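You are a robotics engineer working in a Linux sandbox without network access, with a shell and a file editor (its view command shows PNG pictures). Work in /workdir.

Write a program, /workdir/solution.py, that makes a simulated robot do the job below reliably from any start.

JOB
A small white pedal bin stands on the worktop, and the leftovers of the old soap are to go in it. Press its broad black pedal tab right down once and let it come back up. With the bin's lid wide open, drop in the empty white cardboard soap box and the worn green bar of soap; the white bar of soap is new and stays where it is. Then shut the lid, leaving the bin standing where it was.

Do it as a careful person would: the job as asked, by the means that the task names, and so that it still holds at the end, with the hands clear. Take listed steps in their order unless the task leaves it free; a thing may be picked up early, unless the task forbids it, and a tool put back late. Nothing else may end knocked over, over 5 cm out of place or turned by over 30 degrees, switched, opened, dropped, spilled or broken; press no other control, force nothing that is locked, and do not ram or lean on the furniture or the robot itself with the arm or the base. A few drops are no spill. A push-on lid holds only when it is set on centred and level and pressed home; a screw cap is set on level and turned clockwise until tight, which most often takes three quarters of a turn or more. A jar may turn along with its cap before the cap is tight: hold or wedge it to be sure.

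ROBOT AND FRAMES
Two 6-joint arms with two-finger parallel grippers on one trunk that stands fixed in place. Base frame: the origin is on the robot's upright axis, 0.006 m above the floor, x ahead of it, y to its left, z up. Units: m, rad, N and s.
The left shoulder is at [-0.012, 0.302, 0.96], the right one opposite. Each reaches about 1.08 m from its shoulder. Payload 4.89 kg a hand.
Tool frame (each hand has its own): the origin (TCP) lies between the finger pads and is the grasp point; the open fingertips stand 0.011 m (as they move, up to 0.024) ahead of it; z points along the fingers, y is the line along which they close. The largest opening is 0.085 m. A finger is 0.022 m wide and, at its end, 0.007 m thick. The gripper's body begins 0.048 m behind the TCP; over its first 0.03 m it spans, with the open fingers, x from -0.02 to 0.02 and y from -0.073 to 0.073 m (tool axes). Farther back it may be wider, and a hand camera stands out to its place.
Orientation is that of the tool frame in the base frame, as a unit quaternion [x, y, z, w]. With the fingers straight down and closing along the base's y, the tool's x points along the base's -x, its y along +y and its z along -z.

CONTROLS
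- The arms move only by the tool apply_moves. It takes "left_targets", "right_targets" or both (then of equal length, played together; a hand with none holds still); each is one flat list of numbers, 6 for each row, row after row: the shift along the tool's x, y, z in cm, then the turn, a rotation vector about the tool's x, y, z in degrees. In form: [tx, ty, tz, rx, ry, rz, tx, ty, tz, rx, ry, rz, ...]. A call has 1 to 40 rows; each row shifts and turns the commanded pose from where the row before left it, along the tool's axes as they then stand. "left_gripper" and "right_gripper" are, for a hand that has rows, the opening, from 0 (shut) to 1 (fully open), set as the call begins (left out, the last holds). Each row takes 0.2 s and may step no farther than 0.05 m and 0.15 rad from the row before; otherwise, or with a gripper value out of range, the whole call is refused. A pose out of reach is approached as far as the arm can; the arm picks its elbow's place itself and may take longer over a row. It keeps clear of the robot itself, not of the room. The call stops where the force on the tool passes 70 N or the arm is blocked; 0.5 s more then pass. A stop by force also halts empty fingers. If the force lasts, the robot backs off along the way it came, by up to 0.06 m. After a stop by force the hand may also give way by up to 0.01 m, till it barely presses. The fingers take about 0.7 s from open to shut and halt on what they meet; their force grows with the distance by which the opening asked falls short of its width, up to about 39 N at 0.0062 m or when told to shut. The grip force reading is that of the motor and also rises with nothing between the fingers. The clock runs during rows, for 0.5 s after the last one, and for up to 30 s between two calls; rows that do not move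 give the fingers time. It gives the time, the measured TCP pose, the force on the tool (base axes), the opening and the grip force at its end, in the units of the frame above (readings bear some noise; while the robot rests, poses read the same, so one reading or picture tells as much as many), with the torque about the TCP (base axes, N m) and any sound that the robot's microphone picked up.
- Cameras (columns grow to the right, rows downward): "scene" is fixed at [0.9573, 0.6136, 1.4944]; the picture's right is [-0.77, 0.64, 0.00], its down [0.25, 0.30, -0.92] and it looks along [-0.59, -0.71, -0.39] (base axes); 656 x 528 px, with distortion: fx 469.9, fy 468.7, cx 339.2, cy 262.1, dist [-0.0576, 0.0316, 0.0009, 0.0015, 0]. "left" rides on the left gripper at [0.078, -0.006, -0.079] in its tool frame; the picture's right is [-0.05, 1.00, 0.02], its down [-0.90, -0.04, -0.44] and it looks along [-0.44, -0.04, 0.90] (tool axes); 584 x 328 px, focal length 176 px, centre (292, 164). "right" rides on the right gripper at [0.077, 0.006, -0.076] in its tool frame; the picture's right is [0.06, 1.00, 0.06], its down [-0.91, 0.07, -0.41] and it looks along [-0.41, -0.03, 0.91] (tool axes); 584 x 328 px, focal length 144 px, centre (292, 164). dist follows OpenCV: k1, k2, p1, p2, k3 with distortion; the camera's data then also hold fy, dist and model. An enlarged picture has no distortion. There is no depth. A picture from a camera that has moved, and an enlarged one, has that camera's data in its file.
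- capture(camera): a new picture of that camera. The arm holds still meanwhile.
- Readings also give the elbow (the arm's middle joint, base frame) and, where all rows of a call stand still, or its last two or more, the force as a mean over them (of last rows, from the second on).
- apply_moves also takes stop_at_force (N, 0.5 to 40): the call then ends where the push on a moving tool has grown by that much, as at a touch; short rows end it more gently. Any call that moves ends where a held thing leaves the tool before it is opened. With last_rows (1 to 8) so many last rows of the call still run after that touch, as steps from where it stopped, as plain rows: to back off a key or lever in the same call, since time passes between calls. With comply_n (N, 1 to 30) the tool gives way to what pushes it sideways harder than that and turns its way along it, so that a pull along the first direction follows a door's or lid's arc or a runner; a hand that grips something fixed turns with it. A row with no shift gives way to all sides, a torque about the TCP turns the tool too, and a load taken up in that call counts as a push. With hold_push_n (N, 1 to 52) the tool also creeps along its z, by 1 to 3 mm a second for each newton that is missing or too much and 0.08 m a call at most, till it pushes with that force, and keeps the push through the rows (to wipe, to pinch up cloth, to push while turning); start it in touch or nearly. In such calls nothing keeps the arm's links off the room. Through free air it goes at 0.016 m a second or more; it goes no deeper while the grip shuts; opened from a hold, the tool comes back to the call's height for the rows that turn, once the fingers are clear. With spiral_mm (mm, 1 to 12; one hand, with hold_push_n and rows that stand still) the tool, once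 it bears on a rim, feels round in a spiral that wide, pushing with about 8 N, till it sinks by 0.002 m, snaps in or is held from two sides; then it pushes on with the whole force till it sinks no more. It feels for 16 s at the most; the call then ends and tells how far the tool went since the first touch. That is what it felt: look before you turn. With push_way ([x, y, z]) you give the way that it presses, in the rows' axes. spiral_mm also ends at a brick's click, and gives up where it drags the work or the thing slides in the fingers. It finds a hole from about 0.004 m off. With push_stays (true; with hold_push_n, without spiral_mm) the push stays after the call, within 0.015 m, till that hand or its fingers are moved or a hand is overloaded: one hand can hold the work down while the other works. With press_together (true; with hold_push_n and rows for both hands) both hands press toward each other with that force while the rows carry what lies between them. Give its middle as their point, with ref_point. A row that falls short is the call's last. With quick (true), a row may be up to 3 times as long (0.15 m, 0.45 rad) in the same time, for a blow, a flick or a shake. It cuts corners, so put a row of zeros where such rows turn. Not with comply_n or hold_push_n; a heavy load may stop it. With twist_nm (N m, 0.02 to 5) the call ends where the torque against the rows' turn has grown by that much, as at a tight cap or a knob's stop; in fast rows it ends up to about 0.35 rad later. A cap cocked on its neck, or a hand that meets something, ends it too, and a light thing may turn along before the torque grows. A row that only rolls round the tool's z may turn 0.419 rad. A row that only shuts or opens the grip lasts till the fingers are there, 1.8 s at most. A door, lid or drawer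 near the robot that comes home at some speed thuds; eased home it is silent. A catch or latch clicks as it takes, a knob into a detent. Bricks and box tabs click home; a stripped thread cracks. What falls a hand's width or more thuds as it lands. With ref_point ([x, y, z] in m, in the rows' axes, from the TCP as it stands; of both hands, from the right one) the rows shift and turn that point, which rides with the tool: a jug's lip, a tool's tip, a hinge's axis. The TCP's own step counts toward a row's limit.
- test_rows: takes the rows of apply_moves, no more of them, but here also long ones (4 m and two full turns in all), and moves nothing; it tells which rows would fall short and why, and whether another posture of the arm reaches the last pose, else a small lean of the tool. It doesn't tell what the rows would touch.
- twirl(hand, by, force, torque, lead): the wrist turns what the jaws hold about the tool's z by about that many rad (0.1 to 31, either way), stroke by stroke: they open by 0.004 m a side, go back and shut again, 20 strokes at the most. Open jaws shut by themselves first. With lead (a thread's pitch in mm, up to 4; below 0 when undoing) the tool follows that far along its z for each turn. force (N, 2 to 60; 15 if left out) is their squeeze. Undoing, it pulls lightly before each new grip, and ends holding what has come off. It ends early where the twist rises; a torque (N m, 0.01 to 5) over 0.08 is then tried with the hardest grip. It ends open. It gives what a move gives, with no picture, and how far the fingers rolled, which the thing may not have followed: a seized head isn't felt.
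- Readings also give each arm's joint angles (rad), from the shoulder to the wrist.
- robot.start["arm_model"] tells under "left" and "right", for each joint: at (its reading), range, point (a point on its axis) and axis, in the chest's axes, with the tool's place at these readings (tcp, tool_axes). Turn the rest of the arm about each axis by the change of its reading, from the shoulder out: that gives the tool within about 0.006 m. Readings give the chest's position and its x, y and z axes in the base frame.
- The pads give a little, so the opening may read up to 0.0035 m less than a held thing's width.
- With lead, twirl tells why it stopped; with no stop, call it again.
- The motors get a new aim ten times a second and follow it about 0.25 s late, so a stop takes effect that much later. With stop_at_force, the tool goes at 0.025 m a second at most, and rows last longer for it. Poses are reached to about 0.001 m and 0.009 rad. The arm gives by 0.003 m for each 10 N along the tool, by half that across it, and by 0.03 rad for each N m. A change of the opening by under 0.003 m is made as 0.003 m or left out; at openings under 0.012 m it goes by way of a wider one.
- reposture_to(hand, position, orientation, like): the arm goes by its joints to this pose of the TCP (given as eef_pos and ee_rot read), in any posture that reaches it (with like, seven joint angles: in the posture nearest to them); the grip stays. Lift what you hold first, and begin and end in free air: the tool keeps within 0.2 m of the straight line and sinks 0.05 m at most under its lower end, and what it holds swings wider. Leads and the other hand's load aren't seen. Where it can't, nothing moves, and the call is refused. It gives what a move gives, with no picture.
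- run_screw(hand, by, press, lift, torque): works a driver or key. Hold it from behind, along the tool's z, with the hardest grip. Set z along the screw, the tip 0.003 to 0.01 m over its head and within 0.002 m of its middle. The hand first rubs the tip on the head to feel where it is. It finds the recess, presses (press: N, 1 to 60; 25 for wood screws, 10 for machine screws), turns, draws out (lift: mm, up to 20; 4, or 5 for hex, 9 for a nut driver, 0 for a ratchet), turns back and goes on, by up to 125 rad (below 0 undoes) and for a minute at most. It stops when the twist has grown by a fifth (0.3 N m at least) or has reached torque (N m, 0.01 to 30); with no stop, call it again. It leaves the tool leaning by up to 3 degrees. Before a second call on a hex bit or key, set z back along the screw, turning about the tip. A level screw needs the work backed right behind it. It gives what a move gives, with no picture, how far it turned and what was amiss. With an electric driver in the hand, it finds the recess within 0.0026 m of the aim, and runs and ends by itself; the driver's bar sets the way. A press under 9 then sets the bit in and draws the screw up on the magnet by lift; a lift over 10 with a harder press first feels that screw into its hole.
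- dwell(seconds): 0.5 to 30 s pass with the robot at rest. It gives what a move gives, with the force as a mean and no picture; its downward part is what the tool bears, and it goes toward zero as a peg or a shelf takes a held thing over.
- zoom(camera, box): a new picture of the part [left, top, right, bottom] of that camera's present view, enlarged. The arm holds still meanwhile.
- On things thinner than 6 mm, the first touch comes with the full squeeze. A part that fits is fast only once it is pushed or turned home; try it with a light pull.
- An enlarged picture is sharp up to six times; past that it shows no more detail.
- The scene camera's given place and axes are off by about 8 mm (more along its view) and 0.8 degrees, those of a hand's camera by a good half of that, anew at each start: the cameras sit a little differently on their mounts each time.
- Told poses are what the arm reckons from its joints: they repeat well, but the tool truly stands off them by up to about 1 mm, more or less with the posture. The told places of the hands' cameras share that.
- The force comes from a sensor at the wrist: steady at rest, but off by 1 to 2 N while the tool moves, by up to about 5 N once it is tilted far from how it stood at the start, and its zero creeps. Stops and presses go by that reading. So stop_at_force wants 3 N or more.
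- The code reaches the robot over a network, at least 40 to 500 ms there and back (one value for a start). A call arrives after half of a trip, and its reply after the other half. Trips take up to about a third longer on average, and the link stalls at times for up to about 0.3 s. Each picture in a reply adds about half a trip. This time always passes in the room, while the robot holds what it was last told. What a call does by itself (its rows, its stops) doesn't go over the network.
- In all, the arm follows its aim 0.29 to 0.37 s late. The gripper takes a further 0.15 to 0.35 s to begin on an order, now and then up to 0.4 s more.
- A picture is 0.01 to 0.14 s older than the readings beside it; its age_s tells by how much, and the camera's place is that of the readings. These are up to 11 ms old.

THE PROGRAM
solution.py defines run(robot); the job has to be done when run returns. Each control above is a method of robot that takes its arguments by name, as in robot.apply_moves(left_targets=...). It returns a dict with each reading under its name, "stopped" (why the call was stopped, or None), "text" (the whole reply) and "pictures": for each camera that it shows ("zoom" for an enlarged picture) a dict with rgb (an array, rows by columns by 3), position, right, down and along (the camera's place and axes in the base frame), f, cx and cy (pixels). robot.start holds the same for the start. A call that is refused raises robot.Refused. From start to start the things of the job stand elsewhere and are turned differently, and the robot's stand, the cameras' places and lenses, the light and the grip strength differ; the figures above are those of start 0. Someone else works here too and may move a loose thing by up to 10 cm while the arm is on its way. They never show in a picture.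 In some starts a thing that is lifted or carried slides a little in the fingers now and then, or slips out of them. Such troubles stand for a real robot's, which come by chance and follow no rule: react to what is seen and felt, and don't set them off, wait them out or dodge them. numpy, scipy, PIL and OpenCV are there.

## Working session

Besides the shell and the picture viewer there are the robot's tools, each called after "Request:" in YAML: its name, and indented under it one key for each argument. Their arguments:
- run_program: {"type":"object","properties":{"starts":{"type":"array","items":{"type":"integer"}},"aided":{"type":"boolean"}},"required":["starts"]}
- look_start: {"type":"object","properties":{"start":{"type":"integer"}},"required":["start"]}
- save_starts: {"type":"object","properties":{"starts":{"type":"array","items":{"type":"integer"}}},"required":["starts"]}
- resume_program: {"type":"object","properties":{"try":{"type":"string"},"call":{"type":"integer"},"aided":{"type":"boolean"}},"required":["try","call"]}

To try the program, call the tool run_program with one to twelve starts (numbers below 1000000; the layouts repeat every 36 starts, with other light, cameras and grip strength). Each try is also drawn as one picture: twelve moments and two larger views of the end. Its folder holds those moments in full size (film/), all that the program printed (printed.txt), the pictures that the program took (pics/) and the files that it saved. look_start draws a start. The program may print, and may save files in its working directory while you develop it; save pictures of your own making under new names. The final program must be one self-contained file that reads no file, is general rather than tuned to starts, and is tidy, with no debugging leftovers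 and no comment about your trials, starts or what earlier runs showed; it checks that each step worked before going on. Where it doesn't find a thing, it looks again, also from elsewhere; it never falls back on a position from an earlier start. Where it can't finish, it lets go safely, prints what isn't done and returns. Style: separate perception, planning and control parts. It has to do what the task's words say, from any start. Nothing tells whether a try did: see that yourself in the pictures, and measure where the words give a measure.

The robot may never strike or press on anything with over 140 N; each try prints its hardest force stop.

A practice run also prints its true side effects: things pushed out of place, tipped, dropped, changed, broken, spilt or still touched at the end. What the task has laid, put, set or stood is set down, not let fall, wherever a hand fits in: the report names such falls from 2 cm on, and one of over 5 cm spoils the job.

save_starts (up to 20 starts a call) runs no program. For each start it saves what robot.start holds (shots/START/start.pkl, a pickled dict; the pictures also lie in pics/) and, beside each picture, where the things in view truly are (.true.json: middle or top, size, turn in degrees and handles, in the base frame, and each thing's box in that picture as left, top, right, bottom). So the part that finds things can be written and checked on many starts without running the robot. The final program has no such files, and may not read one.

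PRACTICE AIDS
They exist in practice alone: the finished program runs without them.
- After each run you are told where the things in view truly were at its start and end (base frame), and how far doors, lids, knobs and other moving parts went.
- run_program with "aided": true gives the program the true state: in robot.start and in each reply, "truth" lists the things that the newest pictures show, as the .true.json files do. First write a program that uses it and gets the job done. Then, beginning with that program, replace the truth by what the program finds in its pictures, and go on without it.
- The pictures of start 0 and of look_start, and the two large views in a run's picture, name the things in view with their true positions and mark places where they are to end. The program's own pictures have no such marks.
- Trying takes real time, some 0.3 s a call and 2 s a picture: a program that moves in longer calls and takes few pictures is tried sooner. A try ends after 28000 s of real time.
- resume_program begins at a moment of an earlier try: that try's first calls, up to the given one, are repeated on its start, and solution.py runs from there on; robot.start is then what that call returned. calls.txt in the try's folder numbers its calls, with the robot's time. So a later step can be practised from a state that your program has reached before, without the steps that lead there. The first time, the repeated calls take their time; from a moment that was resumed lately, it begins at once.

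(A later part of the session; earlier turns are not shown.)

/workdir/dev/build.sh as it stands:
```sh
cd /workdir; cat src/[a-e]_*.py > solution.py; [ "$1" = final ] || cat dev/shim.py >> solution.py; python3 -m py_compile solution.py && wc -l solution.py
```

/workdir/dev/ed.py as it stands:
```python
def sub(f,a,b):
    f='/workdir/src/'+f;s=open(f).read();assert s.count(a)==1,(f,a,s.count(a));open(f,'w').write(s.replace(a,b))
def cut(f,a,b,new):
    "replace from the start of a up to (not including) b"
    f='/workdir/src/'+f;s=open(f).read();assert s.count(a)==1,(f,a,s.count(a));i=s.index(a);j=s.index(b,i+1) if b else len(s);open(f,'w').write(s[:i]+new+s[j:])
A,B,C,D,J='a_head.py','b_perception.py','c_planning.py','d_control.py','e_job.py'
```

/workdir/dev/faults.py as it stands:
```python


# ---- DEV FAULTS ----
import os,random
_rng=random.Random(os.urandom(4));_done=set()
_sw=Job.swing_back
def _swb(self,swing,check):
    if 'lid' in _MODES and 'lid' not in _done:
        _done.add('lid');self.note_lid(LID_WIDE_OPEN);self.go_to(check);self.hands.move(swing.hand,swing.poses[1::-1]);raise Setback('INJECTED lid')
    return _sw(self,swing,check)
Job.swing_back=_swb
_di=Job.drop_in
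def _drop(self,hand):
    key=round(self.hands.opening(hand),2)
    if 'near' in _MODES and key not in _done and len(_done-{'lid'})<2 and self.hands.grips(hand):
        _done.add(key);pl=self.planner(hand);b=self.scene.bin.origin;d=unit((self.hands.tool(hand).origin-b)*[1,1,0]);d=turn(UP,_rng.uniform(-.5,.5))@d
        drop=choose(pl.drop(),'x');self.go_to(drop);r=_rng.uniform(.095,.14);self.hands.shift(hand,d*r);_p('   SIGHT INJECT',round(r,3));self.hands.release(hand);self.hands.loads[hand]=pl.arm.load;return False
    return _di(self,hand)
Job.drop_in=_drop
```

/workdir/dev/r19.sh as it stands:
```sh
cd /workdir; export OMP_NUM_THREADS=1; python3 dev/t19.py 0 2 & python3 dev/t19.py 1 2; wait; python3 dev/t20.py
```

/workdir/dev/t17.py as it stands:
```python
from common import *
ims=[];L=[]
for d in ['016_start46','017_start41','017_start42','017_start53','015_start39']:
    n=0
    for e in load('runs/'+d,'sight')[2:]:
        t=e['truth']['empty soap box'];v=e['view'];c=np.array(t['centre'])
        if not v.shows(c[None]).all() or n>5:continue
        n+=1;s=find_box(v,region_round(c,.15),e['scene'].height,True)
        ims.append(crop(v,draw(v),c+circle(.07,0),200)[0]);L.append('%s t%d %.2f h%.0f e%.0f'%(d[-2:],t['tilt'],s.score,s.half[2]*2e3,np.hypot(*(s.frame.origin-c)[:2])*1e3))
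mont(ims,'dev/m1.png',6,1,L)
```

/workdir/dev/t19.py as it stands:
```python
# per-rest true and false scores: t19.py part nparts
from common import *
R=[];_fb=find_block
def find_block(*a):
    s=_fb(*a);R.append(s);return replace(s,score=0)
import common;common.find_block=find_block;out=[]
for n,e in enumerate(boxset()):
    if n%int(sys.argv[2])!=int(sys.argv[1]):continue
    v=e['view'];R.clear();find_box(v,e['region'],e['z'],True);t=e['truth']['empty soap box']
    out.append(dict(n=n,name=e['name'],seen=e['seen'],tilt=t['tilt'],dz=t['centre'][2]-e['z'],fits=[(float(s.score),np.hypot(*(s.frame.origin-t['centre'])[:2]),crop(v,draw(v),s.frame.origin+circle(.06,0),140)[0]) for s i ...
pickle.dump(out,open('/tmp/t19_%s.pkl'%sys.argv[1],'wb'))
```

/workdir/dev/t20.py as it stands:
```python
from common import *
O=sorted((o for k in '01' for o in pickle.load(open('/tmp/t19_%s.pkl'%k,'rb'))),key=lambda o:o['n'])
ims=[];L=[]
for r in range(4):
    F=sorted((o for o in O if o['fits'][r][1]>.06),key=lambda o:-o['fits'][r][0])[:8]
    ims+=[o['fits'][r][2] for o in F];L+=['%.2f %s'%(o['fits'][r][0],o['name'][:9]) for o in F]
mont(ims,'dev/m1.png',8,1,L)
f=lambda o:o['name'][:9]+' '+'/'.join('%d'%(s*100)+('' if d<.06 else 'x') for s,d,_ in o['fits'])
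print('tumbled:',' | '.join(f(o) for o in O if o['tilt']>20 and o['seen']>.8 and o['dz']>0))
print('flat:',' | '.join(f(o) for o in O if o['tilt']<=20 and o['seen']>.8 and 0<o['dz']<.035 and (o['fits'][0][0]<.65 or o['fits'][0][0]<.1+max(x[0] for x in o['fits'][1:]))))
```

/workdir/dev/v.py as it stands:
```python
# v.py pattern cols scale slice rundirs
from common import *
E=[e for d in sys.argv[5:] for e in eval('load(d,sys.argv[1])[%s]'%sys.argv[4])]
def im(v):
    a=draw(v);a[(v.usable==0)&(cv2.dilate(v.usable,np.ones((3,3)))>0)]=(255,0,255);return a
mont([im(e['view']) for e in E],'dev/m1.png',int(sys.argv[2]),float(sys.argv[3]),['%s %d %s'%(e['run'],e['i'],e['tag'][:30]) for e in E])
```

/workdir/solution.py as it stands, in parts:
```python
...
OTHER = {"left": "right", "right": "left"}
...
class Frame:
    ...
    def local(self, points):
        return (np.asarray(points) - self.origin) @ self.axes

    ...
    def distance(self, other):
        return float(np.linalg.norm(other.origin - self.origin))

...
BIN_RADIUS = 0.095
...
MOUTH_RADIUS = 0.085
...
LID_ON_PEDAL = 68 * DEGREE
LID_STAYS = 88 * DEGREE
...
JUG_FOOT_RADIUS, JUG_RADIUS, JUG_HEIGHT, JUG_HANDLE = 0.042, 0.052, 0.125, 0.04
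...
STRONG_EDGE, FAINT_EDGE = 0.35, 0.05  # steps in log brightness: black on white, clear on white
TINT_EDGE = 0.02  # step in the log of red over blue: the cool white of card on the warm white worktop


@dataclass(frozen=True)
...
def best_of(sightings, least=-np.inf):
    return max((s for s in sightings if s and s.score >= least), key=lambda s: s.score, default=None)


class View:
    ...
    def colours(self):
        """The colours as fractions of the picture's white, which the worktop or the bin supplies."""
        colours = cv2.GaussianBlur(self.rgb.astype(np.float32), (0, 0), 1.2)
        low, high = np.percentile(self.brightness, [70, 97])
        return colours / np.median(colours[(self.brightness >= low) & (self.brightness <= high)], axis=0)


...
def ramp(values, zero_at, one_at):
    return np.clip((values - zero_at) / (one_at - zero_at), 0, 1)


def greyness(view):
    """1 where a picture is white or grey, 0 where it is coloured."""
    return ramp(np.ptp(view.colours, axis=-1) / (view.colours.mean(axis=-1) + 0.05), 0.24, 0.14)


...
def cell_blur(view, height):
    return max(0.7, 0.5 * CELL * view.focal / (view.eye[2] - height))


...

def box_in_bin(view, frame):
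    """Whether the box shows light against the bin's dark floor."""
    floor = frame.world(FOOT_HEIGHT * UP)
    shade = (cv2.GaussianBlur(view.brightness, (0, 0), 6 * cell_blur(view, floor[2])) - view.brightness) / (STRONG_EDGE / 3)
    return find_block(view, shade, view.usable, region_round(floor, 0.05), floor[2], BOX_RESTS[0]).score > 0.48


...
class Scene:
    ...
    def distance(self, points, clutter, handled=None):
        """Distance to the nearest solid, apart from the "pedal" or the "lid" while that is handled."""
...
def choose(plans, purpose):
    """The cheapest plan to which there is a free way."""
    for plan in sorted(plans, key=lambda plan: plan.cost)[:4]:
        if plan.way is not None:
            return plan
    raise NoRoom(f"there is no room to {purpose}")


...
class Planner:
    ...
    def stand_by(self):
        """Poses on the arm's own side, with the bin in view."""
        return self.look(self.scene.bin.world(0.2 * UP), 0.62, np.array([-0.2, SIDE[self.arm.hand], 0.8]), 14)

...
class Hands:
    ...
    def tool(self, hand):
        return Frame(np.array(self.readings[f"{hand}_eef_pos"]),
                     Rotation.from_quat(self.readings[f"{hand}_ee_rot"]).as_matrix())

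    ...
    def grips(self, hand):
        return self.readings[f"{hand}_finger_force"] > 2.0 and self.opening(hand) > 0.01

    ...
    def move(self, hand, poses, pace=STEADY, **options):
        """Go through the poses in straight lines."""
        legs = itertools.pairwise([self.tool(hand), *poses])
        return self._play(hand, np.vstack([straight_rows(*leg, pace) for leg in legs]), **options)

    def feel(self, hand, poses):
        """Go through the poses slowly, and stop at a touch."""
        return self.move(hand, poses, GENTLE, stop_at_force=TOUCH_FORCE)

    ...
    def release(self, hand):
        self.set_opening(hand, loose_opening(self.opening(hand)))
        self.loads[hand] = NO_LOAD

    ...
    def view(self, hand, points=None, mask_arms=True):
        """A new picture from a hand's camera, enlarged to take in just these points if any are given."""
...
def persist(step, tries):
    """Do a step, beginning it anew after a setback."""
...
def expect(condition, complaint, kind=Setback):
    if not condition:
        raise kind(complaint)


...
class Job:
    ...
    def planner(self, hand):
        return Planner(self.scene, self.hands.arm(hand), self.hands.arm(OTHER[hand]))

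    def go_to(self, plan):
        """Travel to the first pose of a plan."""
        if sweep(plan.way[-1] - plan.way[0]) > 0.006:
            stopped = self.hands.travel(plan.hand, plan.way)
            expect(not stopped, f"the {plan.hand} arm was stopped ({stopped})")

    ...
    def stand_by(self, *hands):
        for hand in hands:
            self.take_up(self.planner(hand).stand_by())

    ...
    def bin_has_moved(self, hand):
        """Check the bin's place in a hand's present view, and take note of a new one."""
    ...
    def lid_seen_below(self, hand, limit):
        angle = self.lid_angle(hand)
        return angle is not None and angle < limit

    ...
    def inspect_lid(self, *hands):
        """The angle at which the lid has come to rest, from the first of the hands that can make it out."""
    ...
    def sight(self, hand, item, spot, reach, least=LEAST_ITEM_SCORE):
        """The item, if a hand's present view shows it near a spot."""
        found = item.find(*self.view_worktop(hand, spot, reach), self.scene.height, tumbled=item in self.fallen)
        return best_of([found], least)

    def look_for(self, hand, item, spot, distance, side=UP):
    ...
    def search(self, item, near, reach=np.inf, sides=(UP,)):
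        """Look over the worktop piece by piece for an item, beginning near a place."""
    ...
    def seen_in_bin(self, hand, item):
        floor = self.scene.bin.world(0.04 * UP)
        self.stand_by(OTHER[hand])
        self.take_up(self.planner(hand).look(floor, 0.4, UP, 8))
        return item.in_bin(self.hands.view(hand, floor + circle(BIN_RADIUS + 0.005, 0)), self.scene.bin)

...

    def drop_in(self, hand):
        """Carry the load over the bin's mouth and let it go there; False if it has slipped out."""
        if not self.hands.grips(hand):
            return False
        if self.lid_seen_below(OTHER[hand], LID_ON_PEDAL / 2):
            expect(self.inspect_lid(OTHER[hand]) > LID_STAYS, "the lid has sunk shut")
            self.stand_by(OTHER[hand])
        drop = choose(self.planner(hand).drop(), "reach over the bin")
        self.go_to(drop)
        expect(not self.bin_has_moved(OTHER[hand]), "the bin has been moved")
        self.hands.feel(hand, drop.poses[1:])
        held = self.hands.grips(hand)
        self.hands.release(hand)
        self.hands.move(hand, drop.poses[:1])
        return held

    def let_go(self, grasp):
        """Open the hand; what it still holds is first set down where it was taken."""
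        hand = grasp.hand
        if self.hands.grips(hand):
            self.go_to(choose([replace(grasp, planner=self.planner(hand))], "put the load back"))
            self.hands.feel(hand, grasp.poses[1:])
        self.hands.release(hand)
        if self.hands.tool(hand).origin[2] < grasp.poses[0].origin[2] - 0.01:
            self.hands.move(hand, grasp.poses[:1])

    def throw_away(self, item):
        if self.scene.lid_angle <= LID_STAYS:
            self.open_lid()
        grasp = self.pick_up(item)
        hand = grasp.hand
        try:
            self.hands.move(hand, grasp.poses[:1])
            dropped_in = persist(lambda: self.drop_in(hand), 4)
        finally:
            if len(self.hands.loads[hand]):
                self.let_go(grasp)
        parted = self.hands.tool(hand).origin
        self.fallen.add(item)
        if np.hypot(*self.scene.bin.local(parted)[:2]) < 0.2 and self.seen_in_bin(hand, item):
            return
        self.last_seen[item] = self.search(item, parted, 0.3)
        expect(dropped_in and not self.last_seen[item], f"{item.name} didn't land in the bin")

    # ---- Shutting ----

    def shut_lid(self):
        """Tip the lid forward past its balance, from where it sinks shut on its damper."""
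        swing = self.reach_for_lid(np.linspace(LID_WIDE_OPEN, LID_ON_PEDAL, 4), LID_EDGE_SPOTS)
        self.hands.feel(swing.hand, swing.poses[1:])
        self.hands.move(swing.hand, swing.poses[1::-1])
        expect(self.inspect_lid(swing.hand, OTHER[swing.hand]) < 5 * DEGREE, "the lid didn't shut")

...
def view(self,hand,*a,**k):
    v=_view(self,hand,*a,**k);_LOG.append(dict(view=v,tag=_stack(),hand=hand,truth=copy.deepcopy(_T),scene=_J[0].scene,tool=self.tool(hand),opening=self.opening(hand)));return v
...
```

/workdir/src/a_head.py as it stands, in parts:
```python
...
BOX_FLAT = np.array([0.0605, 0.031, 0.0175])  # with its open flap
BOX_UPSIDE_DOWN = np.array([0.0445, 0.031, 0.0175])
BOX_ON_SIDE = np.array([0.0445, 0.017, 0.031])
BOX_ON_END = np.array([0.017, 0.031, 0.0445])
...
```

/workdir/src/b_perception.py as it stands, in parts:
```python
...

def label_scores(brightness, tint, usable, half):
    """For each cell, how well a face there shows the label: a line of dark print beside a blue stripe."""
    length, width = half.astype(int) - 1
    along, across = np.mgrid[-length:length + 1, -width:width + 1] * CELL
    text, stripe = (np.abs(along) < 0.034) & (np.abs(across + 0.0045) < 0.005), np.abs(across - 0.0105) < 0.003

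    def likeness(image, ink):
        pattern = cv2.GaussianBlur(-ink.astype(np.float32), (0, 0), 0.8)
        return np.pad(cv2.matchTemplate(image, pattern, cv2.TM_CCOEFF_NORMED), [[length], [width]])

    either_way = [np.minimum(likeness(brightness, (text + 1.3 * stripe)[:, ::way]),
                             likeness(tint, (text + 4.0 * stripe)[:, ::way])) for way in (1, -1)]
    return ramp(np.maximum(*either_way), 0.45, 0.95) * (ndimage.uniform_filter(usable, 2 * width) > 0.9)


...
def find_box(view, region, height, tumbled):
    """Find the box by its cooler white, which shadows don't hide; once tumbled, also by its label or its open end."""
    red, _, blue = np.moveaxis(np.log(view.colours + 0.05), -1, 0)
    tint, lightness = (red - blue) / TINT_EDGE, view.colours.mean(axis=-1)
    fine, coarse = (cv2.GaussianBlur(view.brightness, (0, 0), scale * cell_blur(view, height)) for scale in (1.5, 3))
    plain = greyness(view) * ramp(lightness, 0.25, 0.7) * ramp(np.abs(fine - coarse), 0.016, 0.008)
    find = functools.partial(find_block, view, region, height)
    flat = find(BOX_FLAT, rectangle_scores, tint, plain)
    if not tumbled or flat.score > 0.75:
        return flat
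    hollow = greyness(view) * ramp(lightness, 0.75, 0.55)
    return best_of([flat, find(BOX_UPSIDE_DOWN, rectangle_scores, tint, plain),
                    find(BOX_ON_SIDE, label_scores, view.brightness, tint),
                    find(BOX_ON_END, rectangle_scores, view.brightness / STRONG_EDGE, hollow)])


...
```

View /workdir/dev/m1.png

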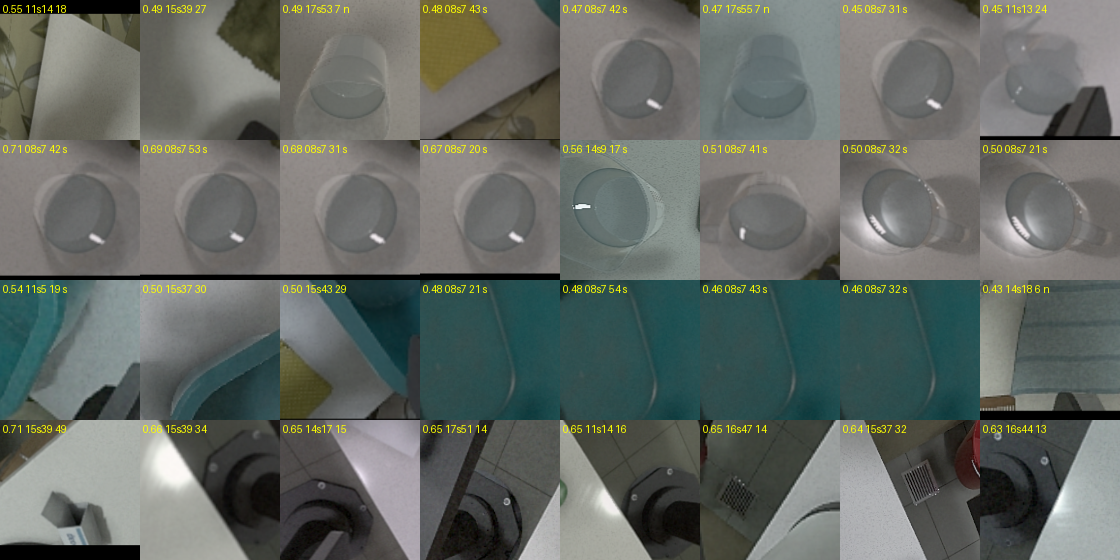

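```bash
cd /workdir/dev; python3 - <<'E'
from ed import *
sub(B,'def label_scores(brightness, tint, usable, half):','def label_scores(brightness, tint, grey, usable, half):')
sub(B,'(ndimage.uniform_filter(usable, 2 * width) > 0.9)','(ndimage.uniform_filter(grey * usable, 2 * width) > 0.6)')
cut(B,'    tint, lightness =','def box_in_bin','''    tint, lightness, grey = (red - blue) / TINT_EDGE, view.colours.mean(axis=-1), greyness(view)
    fine, coarse, broad = (cv2.GaussianBlur(view.brightness, (0, 0), scale * cell_blur(view, height))
                           for scale in (1.5, 3, 30))
    plain = grey * ramp(lightness, 0.25, 0.7) * ramp(np.abs(fine - coarse), 0.016, 0.008)
    hollow = grey * ramp(lightness, 0.75, 0.55) * ramp(view.white - broad, 0.9, 0.7)
    find = functools.partial(find_block, view, region, height)
    flat = find(BOX_FLAT, rectangle_scores, tint, plain)
    if not tumbled or flat.score > SURE_SCORE:
        return flat
    return best_of([flat, find(BOX_UPSIDE_DOWN, rectangle_scores, tint, plain),
                    find(BOX_ON_SIDE, label_scores, view.brightness, tint, grey),
                    find(BOX_ON_END, rectangle_scores, view.brightness / STRONG_EDGE, hollow)])


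''')
sub(B,'on the warm white worktop\n','on the warm white worktop\nSURE_SCORE = 0.75  # which no look-alike reaches\n')
sub(J,'''        return best_of([found], least)
''','''        at_jug = found and any(found.frame.distance(jug) < JUG_RADIUS for jug in self.scene.jugs)
        return best_of([found], SURE_SCORE if at_jug else least)
''')
cut(J,'    def drop_in(self','    def let_go','''    def drop_in(self, hand):
        """Carry the load over the bin's mouth and let it go there, unless it has slipped out."""
        if not self.hands.grips(hand):
            return
        if self.lid_seen_below(OTHER[hand], LID_ON_PEDAL / 2):
            expect(self.inspect_lid(OTHER[hand]) > LID_STAYS, "the lid has sunk shut")
            self.stand_by(OTHER[hand])
        drop = choose(self.planner(hand).drop(), "reach over the bin")
        self.go_to(drop)
        expect(not self.bin_has_moved(OTHER[hand]), "the bin has been moved")
        self.hands.feel(hand, drop.poses[1:])
        self.hands.release(hand)
        self.hands.move(hand, drop.poses[:1])

''')
cut(J,'            dropped_in = persist','    # ---- Shutting','''            persist(lambda: self.drop_in(hand), 4)
        finally:
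            if len(self.hands.loads[hand]):
                self.let_go(grasp)
        self.fallen.add(item)
        parted = self.hands.tool(hand).origin
        off_middle = np.hypot(*self.scene.bin.local(parted)[:2])
        if off_middle < 2 * BIN_RADIUS and self.seen_in_bin(hand, item):
            return
        self.last_seen[item] = self.search(item, parted, 0.3)
        expect(off_middle < MOUTH_RADIUS and not self.last_seen[item], f"{item.name} didn't land in the bin")
        print(f"Note: {item.name} fell over the bin's mouth and doesn't lie near by, but can't be made out inside.")

''')
E
cd ..; sed -i 's/^    if n%int/    if not(n%3==0 or e["truth"]["empty soap box"]["tilt"]>20) or n%int/; s/if not(n%3==0/if not(n%5==0/' dev/t19.py; bash dev/r19.sh | head -1
sed -i 's/r=_rng.uniform(.095,.14)/r=_rng.uniform(.105,.16)/; s/d=turn(UP,_rng.uniform(-.5,.5))@d/d=turn(UP,-SIDE[hand]*_rng.uniform(0,.4))@LEFTWARD*SIDE[hand]/' dev/faults.py; bash dev/build.sh; cat dev/faults.py >> solution.py; echo "_MODES={'lid','near'}" >> solution.py
```

```text
tumbled: 15s39 17  23x/23x/63/19x | 15s39 18  22x/26x/82/44 | 15s39 19  22x/24x/77/39 | 15s39 22  30x/28x/30x/51x | 15s39 26  20x/24x/63/18 | 15s39 28  30x/29x/82/39 | 15s39 29  28x/28x/29x/51x | 15s39 31  23x/24x/78/40 | 15s39 33  30x/31x/81/59x | 15s39 40  23x/21x/69/38x | 15s39 42  20x/20x/82/35x | 15s39 45  22x/19x/77/38x | 15s40 17  74/43/29x/40x | 15s40 18  79/43/27x/37x | 15s40 19  46/48/30x/43x | 16s46 10  24x/23x/36x/47 | 16s46 11  19x/20x/31x/45 | 16s46 12  24x/28x/29x/89 | 16s46 13  29x/30x/29x/86 | 16s46 14  21x/22x/29x/52 | 17s41 10  49/38/38x/32 | 17s41 11  37/47/32x/30x | 17s41 12  63/45/23x/33x | 17s41 13  57/66/34x/43 | 17s41 14  34/60/34x/56 | 17s41 15  46/63/28x/30x | 17s42 10  34x/33x/29x/44 | 17s42 11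  25x/30x/23x/39 | 17s42 12  27x/31x/30x/85 | 17s42 13  28x/30x/29x/95 | 17s42 14  28x/34x/29x/70 | 17s42 15  31x/31x/30x/72 | 17s53 10  54/69/35x/25x | 17s53 11  47/76/29x/40x | 17s53 12  38/65/29x/45x | 17s53 13  40/73/29x/40x | 17s53 14  60/76/35x/32x | 17s53 15  49/78/33x/40x
1721 solution.py
```

```bash
cd /workdir/dev; python3 - <<'E'
from ed import *
cut(B,'    fine, coarse, broad','    find = functools','''    blur = cell_blur(view, height)
    fine, coarse = (cv2.GaussianBlur(view.brightness, (0, 0), scale * blur) for scale in (1.5, 3))
    plain = grey * ramp(lightness, 0.25, 0.7) * ramp(np.abs(fine - coarse), 0.016, 0.008)
    hollow = grey * ramp(lightness, 0.75, 0.55) * ramp(ndimage.uniform_filter(lightness, int(160 * blur)), 0.5, 0.6)
''')
E
cd ..; bash dev/r19.sh | head -1 | tr '|' '\n' | grep -E "s46|s42" | tr '\n' '|'; bash dev/build.sh; cat dev/faults.py >> solution.py; echo "_MODES={'lid','near'}" >> solution.py
```

```text
 16s46 10  24x/23x/36x/66 | 16s46 11  19x/20x/31x/69 | 16s46 12  24x/28x/29x/89 | 16s46 13  29x/30x/29x/86 | 16s46 14  21x/22x/29x/93 | 17s42 10  34x/33x/29x/83 | 17s42 11  25x/30x/23x/75 | 17s42 12  27x/31x/30x/85 | 17s42 13  28x/30x/29x/95 | 17s42 14  28x/34x/29x/91 | 17s42 15  31x/31x/30x/72 |1721 solution.py
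```

View /workdir/dev/m1.png

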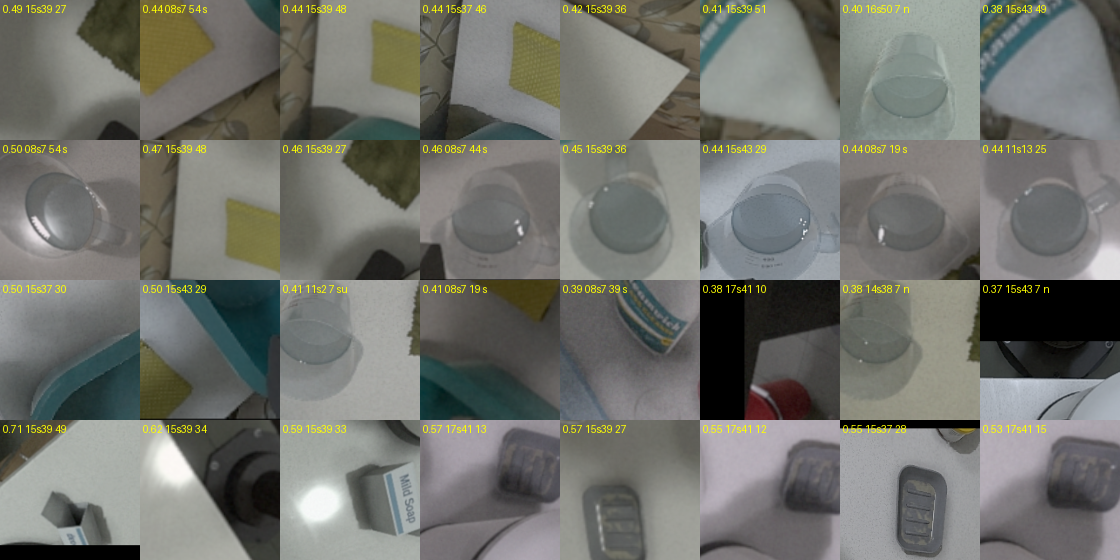

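```bash
cd /workdir/dev; python3 - <<'E'
from ed import *
cut(B,'    return best_of([flat, find(BOX_UP','def box_in_bin','''    upside_down = find(BOX_UPSIDE_DOWN, rectangle_scores, tint, plain)
    on_side = find(BOX_ON_SIDE, label_scores, view.brightness, tint, grey)
    on_end = find(BOX_ON_END, rectangle_scores, view.brightness / STRONG_EDGE, hollow)
    return best_of([flat, upside_down, on_side, replace(on_end, score=0.87 * on_end.score)])  # dark patches are common


''')
E
cd ..; bash dev/build.sh; cat dev/faults.py >> solution.py; echo "_MODES={'lid','near'}" >> solution.py
```

```text
1722 solution.py
```

Request:
run_program:
  starts: [39,40,41,50,55]
  aided: true

```text
start 39: the program ran to its end; ended at 353 s after 126 calls; force stops 0; side effects: none; picture: runs/018_start39/film.png
truly, at the start (base frame, m): pedal middle [0.653, -0.151, 0.886], turned to -0.0 degrees (shut 0.0, open 6.0); pedal bin lid middle [0.537, -0.127, 1.09], turned to -0.0 degrees (shut 0.0, open 94.0); empty soap box middle [0.526, 0.137, 0.871], turned -92.0 degrees; pedal bin middle [0.536, -0.127, 0.96], turned 78.0 degrees; bar of soap middle [0.422, -0.271, 0.858], turned 121.0 degrees
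truly, at the end (base frame, m): pedal middle [0.653, -0.151, 0.886], turned to -0.0 degrees (shut 0.0, open 6.0); pedal bin lid middle [0.537, -0.127, 1.09], turned to -0.0 degrees (shut 0.0, open 94.0); empty soap box middle [0.562, -0.134, 0.895], turned -109.0 degrees; pedal bin middle [0.536, -0.127, 0.96], turned 78.0 degrees; bar of soap middle [0.582, -0.13, 0.916], turned -86.0 degrees
truly, parts that move: pedal turns from 0 (shut) to 6 (open) degrees: -0 at the start, -0 to 6.5 on the way, -0 at the end; pedal bin lid turns from 0 (shut) to 94 (open) degrees: -0 at the start, -0 to 92.3 on the way, -0 at the end; soap pump slides from 0 (shut) to 13 (open) mm: -0 at the start, -0 to -0 on the way, -0 at the end; top left wash counter drawer slides from 0 (shut) to 605 (open) mm: 0 at the start, 0 to 0 on the way, 0 at the end; left wash counter cupboard door turns from 0 (shut) to 94 (open) degrees: 0 at the start, 0 to 0 on the way, 0 at the end; second left wash counter drawer slides from 0 (shut) to 605 (open) mm: 0 at the start, 0 to 0 on the way, 0 at the end; right wash counter cupboard door turns from 0 (shut) to 94 (open) degrees: 0 at the start, 0 to 0 on the way, 0 at the end; top right wash counter drawer slides from 0 (shut) to 605 (open) mm: 0 at the start, 0 to 0 on the way, 0 at the end
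Trying again, as INJECTED lid.
Trying again, as the soap box didn't land in the bin.
Trying again, as the green soap didn't land in the bin.
The soap box and the green soap are in the bin, and its lid is shut.
cpu 40 pics 34

start 40: the program ran to its end; ended at 1502 s after 457 calls; force stops 0; side effects: none; picture: runs/018_start40/film.png
truly, at the start (base frame, m): pedal middle [0.553, 0.031, 0.876], turned to -0.0 degrees (shut 0.0, open 6.0); pedal bin lid middle [0.665, 0.07, 1.08], turned to -0.0 degrees (shut 0.0, open 94.0); empty soap box middle [0.551, 0.536, 0.86], turned -114.0 degrees; pedal bin middle [0.666, 0.07, 0.949], turned -71.0 degrees; bar of soap middle [0.55, -0.194, 0.848], turned 178.0 degrees
truly, at the end (base frame, m): pedal middle [0.544, 0.093, 0.876], turned to -0.0 degrees (shut 0.0, open 6.0); pedal bin lid middle [0.78, 0.101, 1.161], turned to 94.0 degrees (shut 0.0, open 94.0); empty soap box middle [0.753, 0.201, 0.897], turned 45.0 degrees; pedal bin middle [0.664, 0.097, 0.949], turned -88.0 degrees; bar of soap middle [0.55, -0.194, 0.848], turned 178.0 degrees; lid middle [0.864, 0.406, 0.885], turned -94.0 degrees; bar of soap middle [0.715, 0.371, 0.851], turned -104.0 degrees; body butter jar middle [0.864, 0.406, 0.861], turned -94.0 degrees; toothbrush middle [0.763, 0.5, 0.845], turned -166.0 degrees; soap dish middle [0.894, 0.264, 0.849], turned -138.0 degrees; lid middle [1.008, 0.519, 1.038], turned 0.0 degrees; toothbrush middle [0.716, 0.548, 0.845], turned -176.0 degrees; mouthwash bottle middle [1.008, 0.519, 0.943], turned 0.0 degrees; toothpaste tube middle [1.033, 0.367, 0.919], turned -76.0 degrees; soap case lid middle [1.097, 0.234, 1.119], turned -91.0 degrees; soap case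 middle [1.097, 0.234, 1.101], turned -91.0 degrees
truly, parts that move: pedal turns from 0 (shut) to 6 (open) degrees: -0 at the start, -0 to 6.5 on the way, -0 at the end; pedal bin lid turns from 0 (shut) to 94 (open) degrees: -0 at the start, -0 to 94 on the way, 94 at the end; right wash counter cupboard door turns from 0 (shut) to 94 (open) degrees: 0 at the start, 0 to 0 on the way, 0 at the end; top left wash counter drawer slides from 0 (shut) to 605 (open) mm: 0 at the start, 0 to 0 on the way, 0 at the end; second left wash counter drawer slides from 0 (shut) to 605 (open) mm: 0 at the start, 0 to 0 on the way, 0 at the end; conditioner bottle flip lid turns from 0 (shut) to 150 (open) degrees: -0 at the start, -0 to -0 on the way, -0 at the end; third left wash counter drawer slides from 0 (shut) to 605 (open) mm: 0 at the start, 0 to 0 on the way, 0 at the end; soap pump slides from 0 (shut) to 13 (open) mm: -0 at the start, -0 to -0 on the way, -0 at the end
Trying again, as INJECTED lid.
Trying again, as the fingers didn't close on the soap box.
Trying again, as the soap box didn't land in the bin.
Trying again, as the soap box can't be made out from close by.
Trying again, as the soap box can't be made out from close by.
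Trying again, as the soap box can't be made out from close by.
Stopping, as the soap box can't be made out from close by. Not done: drop the soap box in, drop the green soap in, shut the lid.
cpu 346 pics 172

start 41: the program ran to its end; ended at 414 s after 152 calls; force stops 0; side effects: none; picture: runs/018_start41/film.png
truly, at the start (base frame, m): pedal middle [0.603, 0.135, 0.871], turned to -0.0 degrees (shut 0.0, open 6.0); pedal bin lid middle [0.689, 0.053, 1.075], turned to -0.0 degrees (shut 0.0, open 94.0); empty soap box middle [0.458, 0.378, 0.855], turned -154.0 degrees; pedal bin middle [0.69, 0.052, 0.944], turned -134.0 degrees; bar of soap middle [0.438, -0.118, 0.843], turned 50.0 degrees
truly, at the end (base frame, m): pedal middle [0.603, 0.135, 0.871], turned to -0.0 degrees (shut 0.0, open 6.0); pedal bin lid middle [0.77, -0.024, 1.157], turned to 91.0 degrees (shut 0.0, open 94.0); empty soap box middle [0.687, 0.218, 0.863], turned 104.0 degrees; pedal bin middle [0.69, 0.052, 0.944], turned -134.0 degrees; bar of soap middle [0.438, -0.118, 0.843], turned 50.0 degrees; bar of soap middle [0.732, 0.254, 0.846], turned -109.0 degrees; toothbrush middle [0.772, 0.353, 0.84], turned -168.0 degrees; lid middle [0.92, 0.282, 0.88], turned -125.0 degrees; toothbrush middle [0.736, 0.404, 0.84], turned -164.0 degrees; body butter jar middle [0.92, 0.282, 0.856], turned -125.0 degrees; soap dish middle [0.9, 0.122, 0.844], turned -40.0 degrees; comb middle [0.93, 0.436, 0.834], turned 99.0 degrees; toothpaste tube middle [1.047, 0.236, 0.914], turned -125.0 degrees; lid middle [1.072, 0.358, 1.033], turned -37.0 degrees; tumbler middle [1.03, 0.05, 0.882], turned 129.0 degrees; mouthwash bottle middle [1.072, 0.358,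 0.938], turned -37.0 degrees
truly, parts that move: pedal turns from 0 (shut) to 6 (open) degrees: -0 at the start, -0 to 6.5 on the way, -0 at the end; pedal bin lid turns from 0 (shut) to 94 (open) degrees: -0 at the start, -0 to 91 on the way, 91 at the end; top left wash counter drawer slides from 0 (shut) to 605 (open) mm: 0 at the start, 0 to 0 on the way, 0 at the end; left wash counter cupboard door turns from 0 (shut) to 94 (open) degrees: 0 at the start, 0 to 0 on the way, 0 at the end; second left wash counter drawer slides from 0 (shut) to 605 (open) mm: 0 at the start, 0 to 0 on the way, 0 at the end; conditioner bottle flip lid turns from 0 (shut) to 150 (open) degrees: -0 at the start, -0 to -0 on the way, -0 at the end
Trying again, as INJECTED lid.
Trying again, as the fingers didn't close on the soap box.
Trying again, as the soap box didn't land in the bin.
Trying again, as the fingers didn't close on the soap box.
Trying again, as the fingers didn't close on the soap box.
Trying again, as the fingers didn't close on the soap box.
Stopping, as the fingers didn't close on the soap box. Not done: drop the soap box in, drop the green soap in, shut the lid.
cpu 85 pics 50

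start 50: the program ran to its end; ended at 441 s after 151 calls; force stops 0; side effects: none; picture: runs/018_start50/film.png
truly, at the start (base frame, m): pedal middle [0.755, 0.06, 0.872], turned to -0.0 degrees (shut 0.0, open 6.0); pedal bin lid middle [0.643, 0.02, 1.076], turned to -0.0 degrees (shut 0.0, open 94.0); empty soap box middle [0.481, 0.291, 0.856], turned -31.0 degrees; pedal bin middle [0.642, 0.02, 0.945], turned 110.0 degrees; bar of soap middle [0.481, -0.469, 0.844], turned -72.0 degrees
truly, at the end (base frame, m): pedal middle [0.755, 0.06, 0.872], turned to -0.0 degrees (shut 0.0, open 6.0); pedal bin lid middle [0.643, 0.021, 1.076], turned to -0.0 degrees (shut 0.0, open 94.0); empty soap box middle [0.627, -0.006, 0.88], turned -29.0 degrees; pedal bin middle [0.642, 0.02, 0.945], turned 110.0 degrees; bar of soap middle [0.669, 0.053, 0.868], turned -104.0 degrees; left wall cabinet door middle [0.941, 0.207, 1.652], turned to 0.0 degrees (shut 0.0, open 108.0)
truly, parts that move: pedal turns from 0 (shut) to 6 (open) degrees: -0 at the start, -0 to 6.5 on the way, -0 at the end; pedal bin lid turns from 0 (shut) to 94 (open) degrees: -0 at the start, -0 to 92 on the way, -0 at the end; top left wash counter drawer slides from 0 (shut) to 605 (open) mm: 0 at the start, 0 to 0 on the way, 0 at the end; second left wash counter drawer slides from 0 (shut) to 605 (open) mm: 0 at the start, 0 to 0 on the way, 0 at the end; left wash counter cupboard door turns from 0 (shut) to 94 (open) degrees: 0 at the start, 0 to 0 on the way, 0 at the end; top right wash counter drawer slides from 0 (shut) to 605 (open) mm: 0 at the start, 0 to 0 on the way, 0 at the end; second right wash counter drawer slides from 0 (shut) to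 605 (open) mm: -0 at the start, -0 to -0 on the way, -0 at the end; left wall cabinet door turns from 0 (shut) to 108 (open) degrees: 0 at the start, 0 to 0 on the way, 0 at the end
Trying again, as INJECTED lid.
Trying again, as the soap box didn't land in the bin.
Trying again, as the green soap didn't land in the bin.
The soap box and the green soap are in the bin, and its lid is shut.
cpu 37 pics 38

start 55: the program ran to its end; ended at 420 s after 134 calls; force stops 1, the hardest at 89 N; side effects: bin was pushed out of place; new soap was pushed out of place; picture: runs/018_start55/film.png
truly, at the start (base frame, m): pedal middle [0.616, -0.016, 0.885], turned to -0.0 degrees (shut 0.0, open 6.0); pedal bin lid middle [0.657, 0.095, 1.089], turned to -0.0 degrees (shut 0.0, open 94.0); empty soap box middle [0.426, 0.424, 0.87], turned 131.0 degrees; pedal bin middle [0.658, 0.097, 0.959], turned -20.0 degrees; bar of soap middle [0.476, -0.198, 0.857], turned 135.0 degrees
truly, at the end (base frame, m): pedal middle [0.731, 0.095, 0.885], turned to -0.0 degrees (shut 0.0, open 6.0); pedal bin lid middle [0.733, 0.214, 1.089], turned to -0.0 degrees (shut 0.0, open 94.0); empty soap box middle [0.742, 0.215, 0.887], turned -125.0 degrees; pedal bin middle [0.733, 0.215, 0.959], turned -1.0 degrees; bar of soap middle [0.476, -0.198, 0.857], turned 135.0 degrees; measuring jug middle [0.752, -0.377, 0.909], turned -47.0 degrees; glass cloth middle [0.795, -0.641, 0.849], its own corners [[0.859, -0.684, 0.847], [0.86, -0.678, 0.849], [0.857, -0.678, 0.851], [0.855, -0.683, 0.852]], 27% lying open
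truly, parts that move: pedal turns from 0 (shut) to 6 (open) degrees: -0 at the start, -0 to 6.5 on the way, -0 at the end; pedal bin lid turns from 0 (shut) to 94 (open) degrees: -0 at the start, -0 to 94 on the way, -0 at the end; top left wash counter drawer slides from 0 (shut) to 605 (open) mm: 0 at the start, 0 to 0 on the way, 0 at the end; second left wash counter drawer slides from 0 (shut) to 605 (open) mm: 0 at the start, 0 to 0 on the way, 0 at the end; conditioner bottle flip lid turns from 0 (shut) to 150 (open) degrees: -0 at the start, -0 to -0 on the way, -0 at the end; spray bottle trigger turns from 0 (shut) to 20 (open) degrees: -0 at the start, -0 to -0 on the way, -0 at the end; soap pump slides from 0 (shut) to 13 (open) mm: -0 at the start, -0 to -0 on the way, -0 at the end
Trying again, as INJECTED lid.
Trying again, as the left arm was stopped (stopped in row 32 (left hand): the force on the tool passed its limit at 89 N (the readings are from after the stop); the commanded pose is now the measured one).
Stopping, as the soap box is nowhere to be seen. Not done: drop the soap box in, drop the green soap in, shut the lid.
cpu 91 pics 46
```

```bash
cd /workdir; grep -E -B12 -A6 "passed its limit" runs/018_start55/trace.txt | sed 's/, /,/g; s/the commanded.*//' | cut -c1-200; cat dev/ctr.sh 2>/dev/null; grep -n "" runs/018_start55/calls.txt | sed -n 1,3p | cut -c1-200
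```

```text
162.2 l travel<go_to<hover_over 11 [0.4268,0.4231,1.0362] F [-0.2,-0.2,0.1] w 0.0848 0.0  
   SIGHT the soap box ('0.86',[0.426,0.421,0.865],132,0.0175) true ([0.426,0.424,0.87],131.0,0)
170.3 l move<feel<pick_up 33 [0.4267,0.4227,0.8757] F [-0.7,-0.1,0.2] w 0.0848 0.0  
172.9 l set_opening<pick_up<throw_away 6 [0.4267,0.4227,0.8759] F [-0.3,-0.2,0.9] w 0.0616 7.1  
175.2 l move<throw_away 7 [0.4261,0.4223,1.0365] F [0.0,0.4,-0.9] w 0.0616 6.9  
182.5 l travel<go_to 29 [0.6582,0.0943,1.154] F [-1.1,0.5,-0.3] w 0.0616 6.4  
184.8 l move<shift 7 [0.6905,0.2487,1.1537] F [-1.8,-3.1,1.4] w 0.0613 6.7  
   SIGHT INJECT 0.158
187.4 l set_opening<release 6 [0.69,0.2482,1.1534] F [-2.8,-3.0,-1.2] w 0.0848 0.0  thud
191.5 l travel<go_to<take_up 15 [0.6487,0.0254,1.2001] F [-0.8,1.2,-0.2] w 0.0853 0.0  
   AREA False
193.6 r travel<go_to<take_up 4 [0.6052,-0.3205,1.3718] F [0.9,1.4,2.3] w 0.0 24.8  
200.8 l travel<go_to<take_up 34 [0.7434,0.3511,1.261] F [0.4,-2.2,0.8] w 0.0856 0.1 stopped in row 32 (left hand): the force on the tool passed its limit at 89 N (the readings are from after the stop)
202.9 r travel<go_to<take_up 6 [0.5632,-0.2706,1.4322] F [1.4,0.6,1.8] w 0.0 24.9  
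207.9 l travel<go_to<take_up 20 [0.4523,0.3574,1.1346] F [0.6,0.7,-0.7] w 0.0853 0.0  click
   SIGHT the soap box ('0.20',[0.558,0.458,0.892],90,0.0445) true ([0.742,0.215,0.887],55.0,174)
212.1 l travel<go_to<take_up 7 [0.5447,0.5191,1.221] F [-1.0,-0.5,0.1] w 0.0853 0.1  
   SIGHT the soap box ('0.29',[0.278,0.473,0.879],72,0.031) true ([0.742,0.215,0.887],55.0,174)
217.5 l travel<go_to<take_up 10 [0.4845,0.3095,1.2202] F [-0.6,0.7,-0.9] w 0.0853 0.1  
1:1 2.0 s apply_moves
2:2 2.2 s zoom
3:3 4.8 s apply_moves
```

View /workdir/runs/018_start55/film.png

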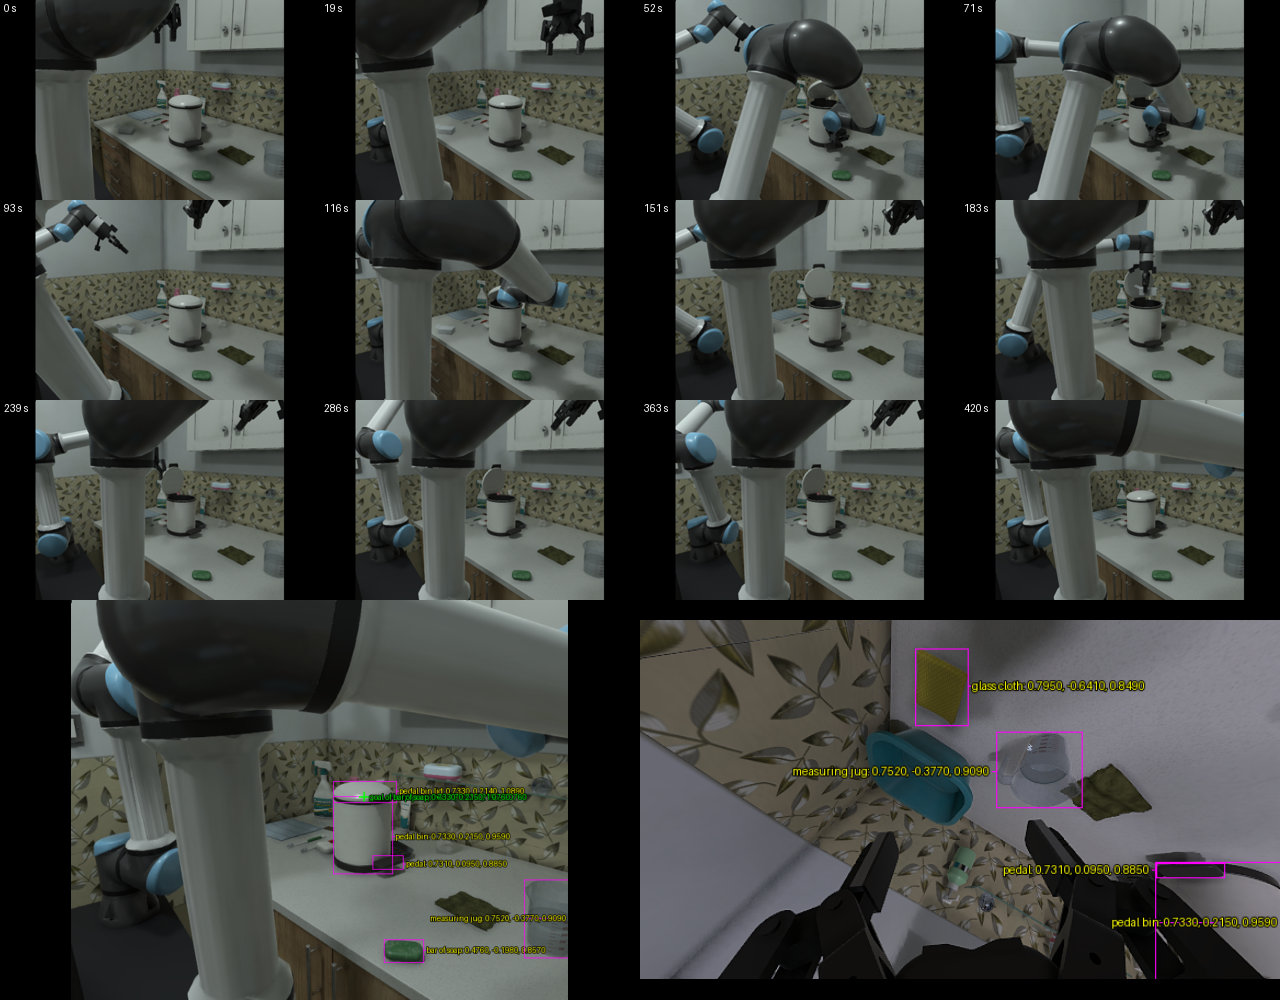

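```bash
cd /workdir; for s in 40 41; do grep -E -A400 "INJECT" runs/018_start$s/trace.txt | grep -E "SIGHT|nudge|feel|hover_over [0-9]" | sed 's/, /,/g; s/the force on the tool changed.*/TOUCH/; s/the soap box//; s/true.*,\([0-9]*\))/\1/' | cut -c1-130 | head -22; echo; done; OMP_NUM_THREADS=1 python3 dev/v.py 'sight' 3 0.7 '6:12' runs/018_start40
```

```text
   SIGHT INJECT 0.117
   SIGHT  ('0.44',[0.569,0.161,0.884],135,0.0445) 90
   SIGHT  ('0.48',[0.71,0.198,0.884],66,0.0445) 90
   SIGHT  ('0.54',[0.747,0.197,0.884],51,0.0445) 90
   SIGHT  ('0.31',[1.013,0.06,0.87],93,0.031) 90
   SIGHT  ('0.50',[0.404,0.254,0.884],30,0.0445) 90
   SIGHT  ('0.34',[0.53,0.098,0.884],153,0.0445) 90
   SIGHT  ('0.33',[0.467,-0.165,0.884],177,0.0445) 90
   SIGHT  ('0.30',[1.015,0.061,0.87],93,0.031) 90
   SIGHT  ('0.32',[0.822,-0.015,0.857],24,0.0175) 90
   SIGHT  ('0.51',[0.579,0.164,0.884],126,0.0445) 90
   SIGHT  ('0.31',[0.532,0.105,0.884],150,0.0445) 90
   SIGHT  ('0.32',[0.376,0.356,0.87],63,0.031) 90
   SIGHT  None 90
   SIGHT  None 90
   SIGHT  ('0.60',[0.747,0.193,0.884],63,0.0445) 90
   SIGHT  ('0.47',[0.738,0.207,0.884],57,0.0445) 90
   SIGHT  ('0.60',[0.749,0.199,0.884],45,0.0445) 90
   SIGHT  ('0.45',[0.579,0.162,0.884],129,0.0445) 90
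   SIGHT  ('0.60',[0.75,0.201,0.884],45,0.0445) 90
   SIGHT  ('0.44',[0.581,0.163,0.884],129,0.0445) 90
   SIGHT  ('0.57',[0.75,0.201,0.884],45,0.0445) 90

   SIGHT INJECT 0.119
   SIGHT  ('0.40',[0.705,0.244,0.877],177,0.0445) 90
   SIGHT  ('0.45',[0.712,0.219,0.877],36,0.0445) 90
   SIGHT  ('0.37',[0.688,0.207,0.85],108,0.0175) 90
   SIGHT  ('0.57',[0.73,0.204,0.877],45,0.0445) 90
   SIGHT  ('0.55',[0.718,0.224,0.877],36,0.0445) 90
240.9 l travel<go_to<hover_over 38 [0.7176,0.2236,1.0219] F [0.3,0.4,1.4] w 0.0851 0.1  
   SIGHT  ('0.63',[0.721,0.225,0.877],27,0.0445) 90
247.1 l move<feel<pick_up 22 [0.7174,0.224,0.9151] F [-0.1,0.6,1.0] w 0.0851 0.1  
   SIGHT  ('0.34',[0.708,0.227,0.877],33,0.0445) 90
   SIGHT  ('0.44',[0.717,0.217,0.877],42,0.0445) 90
   SIGHT  ('0.47',[0.715,0.228,0.877],27,0.0445) 90
   SIGHT  ('0.37',[0.397,0.283,0.864],27,0.031) 90
   SIGHT  ('0.31',[0.396,0.355,0.864],63,0.031) 90
   SIGHT  ('0.57',[0.73,0.204,0.877],45,0.0445) 90
   SIGHT  ('0.55',[0.718,0.224,0.877],36,0.0445) 90
294.4 l travel<go_to<hover_over 38 [0.7187,0.2244,1.0202] F [0.3,0.6,1.4] w 0.0851 0.0  
   SIGHT  ('0.63',[0.722,0.228,0.877],27,0.0445) 90
300.6 l move<feel<pick_up 22 [0.7177,0.2243,0.9159] F [0.3,0.4,0.8] w 0.0851 0.1  
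   SIGHT  ('0.34',[0.708,0.227,0.877],33,0.0445) 90
   SIGHT  ('0.45',[0.717,0.217,0.877],42,0.0445) 90
   SIGHT  ('0.47',[0.715,0.229,0.877],36,0.0445) 90
```

View /workdir/dev/m1.png

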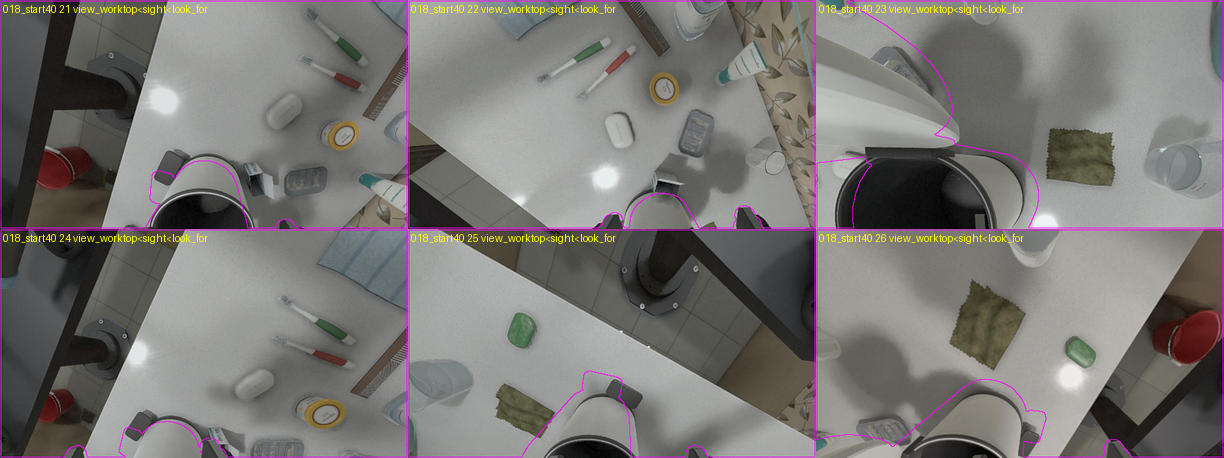

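```bash
cd /workdir; sed -i "s/for d in \[.*\]:/for d in sys.argv[1:]:/; s/if not v.shows(c\[None\]).all() or n>5/if not v.shows(c[None]).all() or n>11 or t['tilt']<20/" dev/t17.py; OMP_NUM_THREADS=1 python3 dev/t17.py 018_start41
```

```text
(no output)
```

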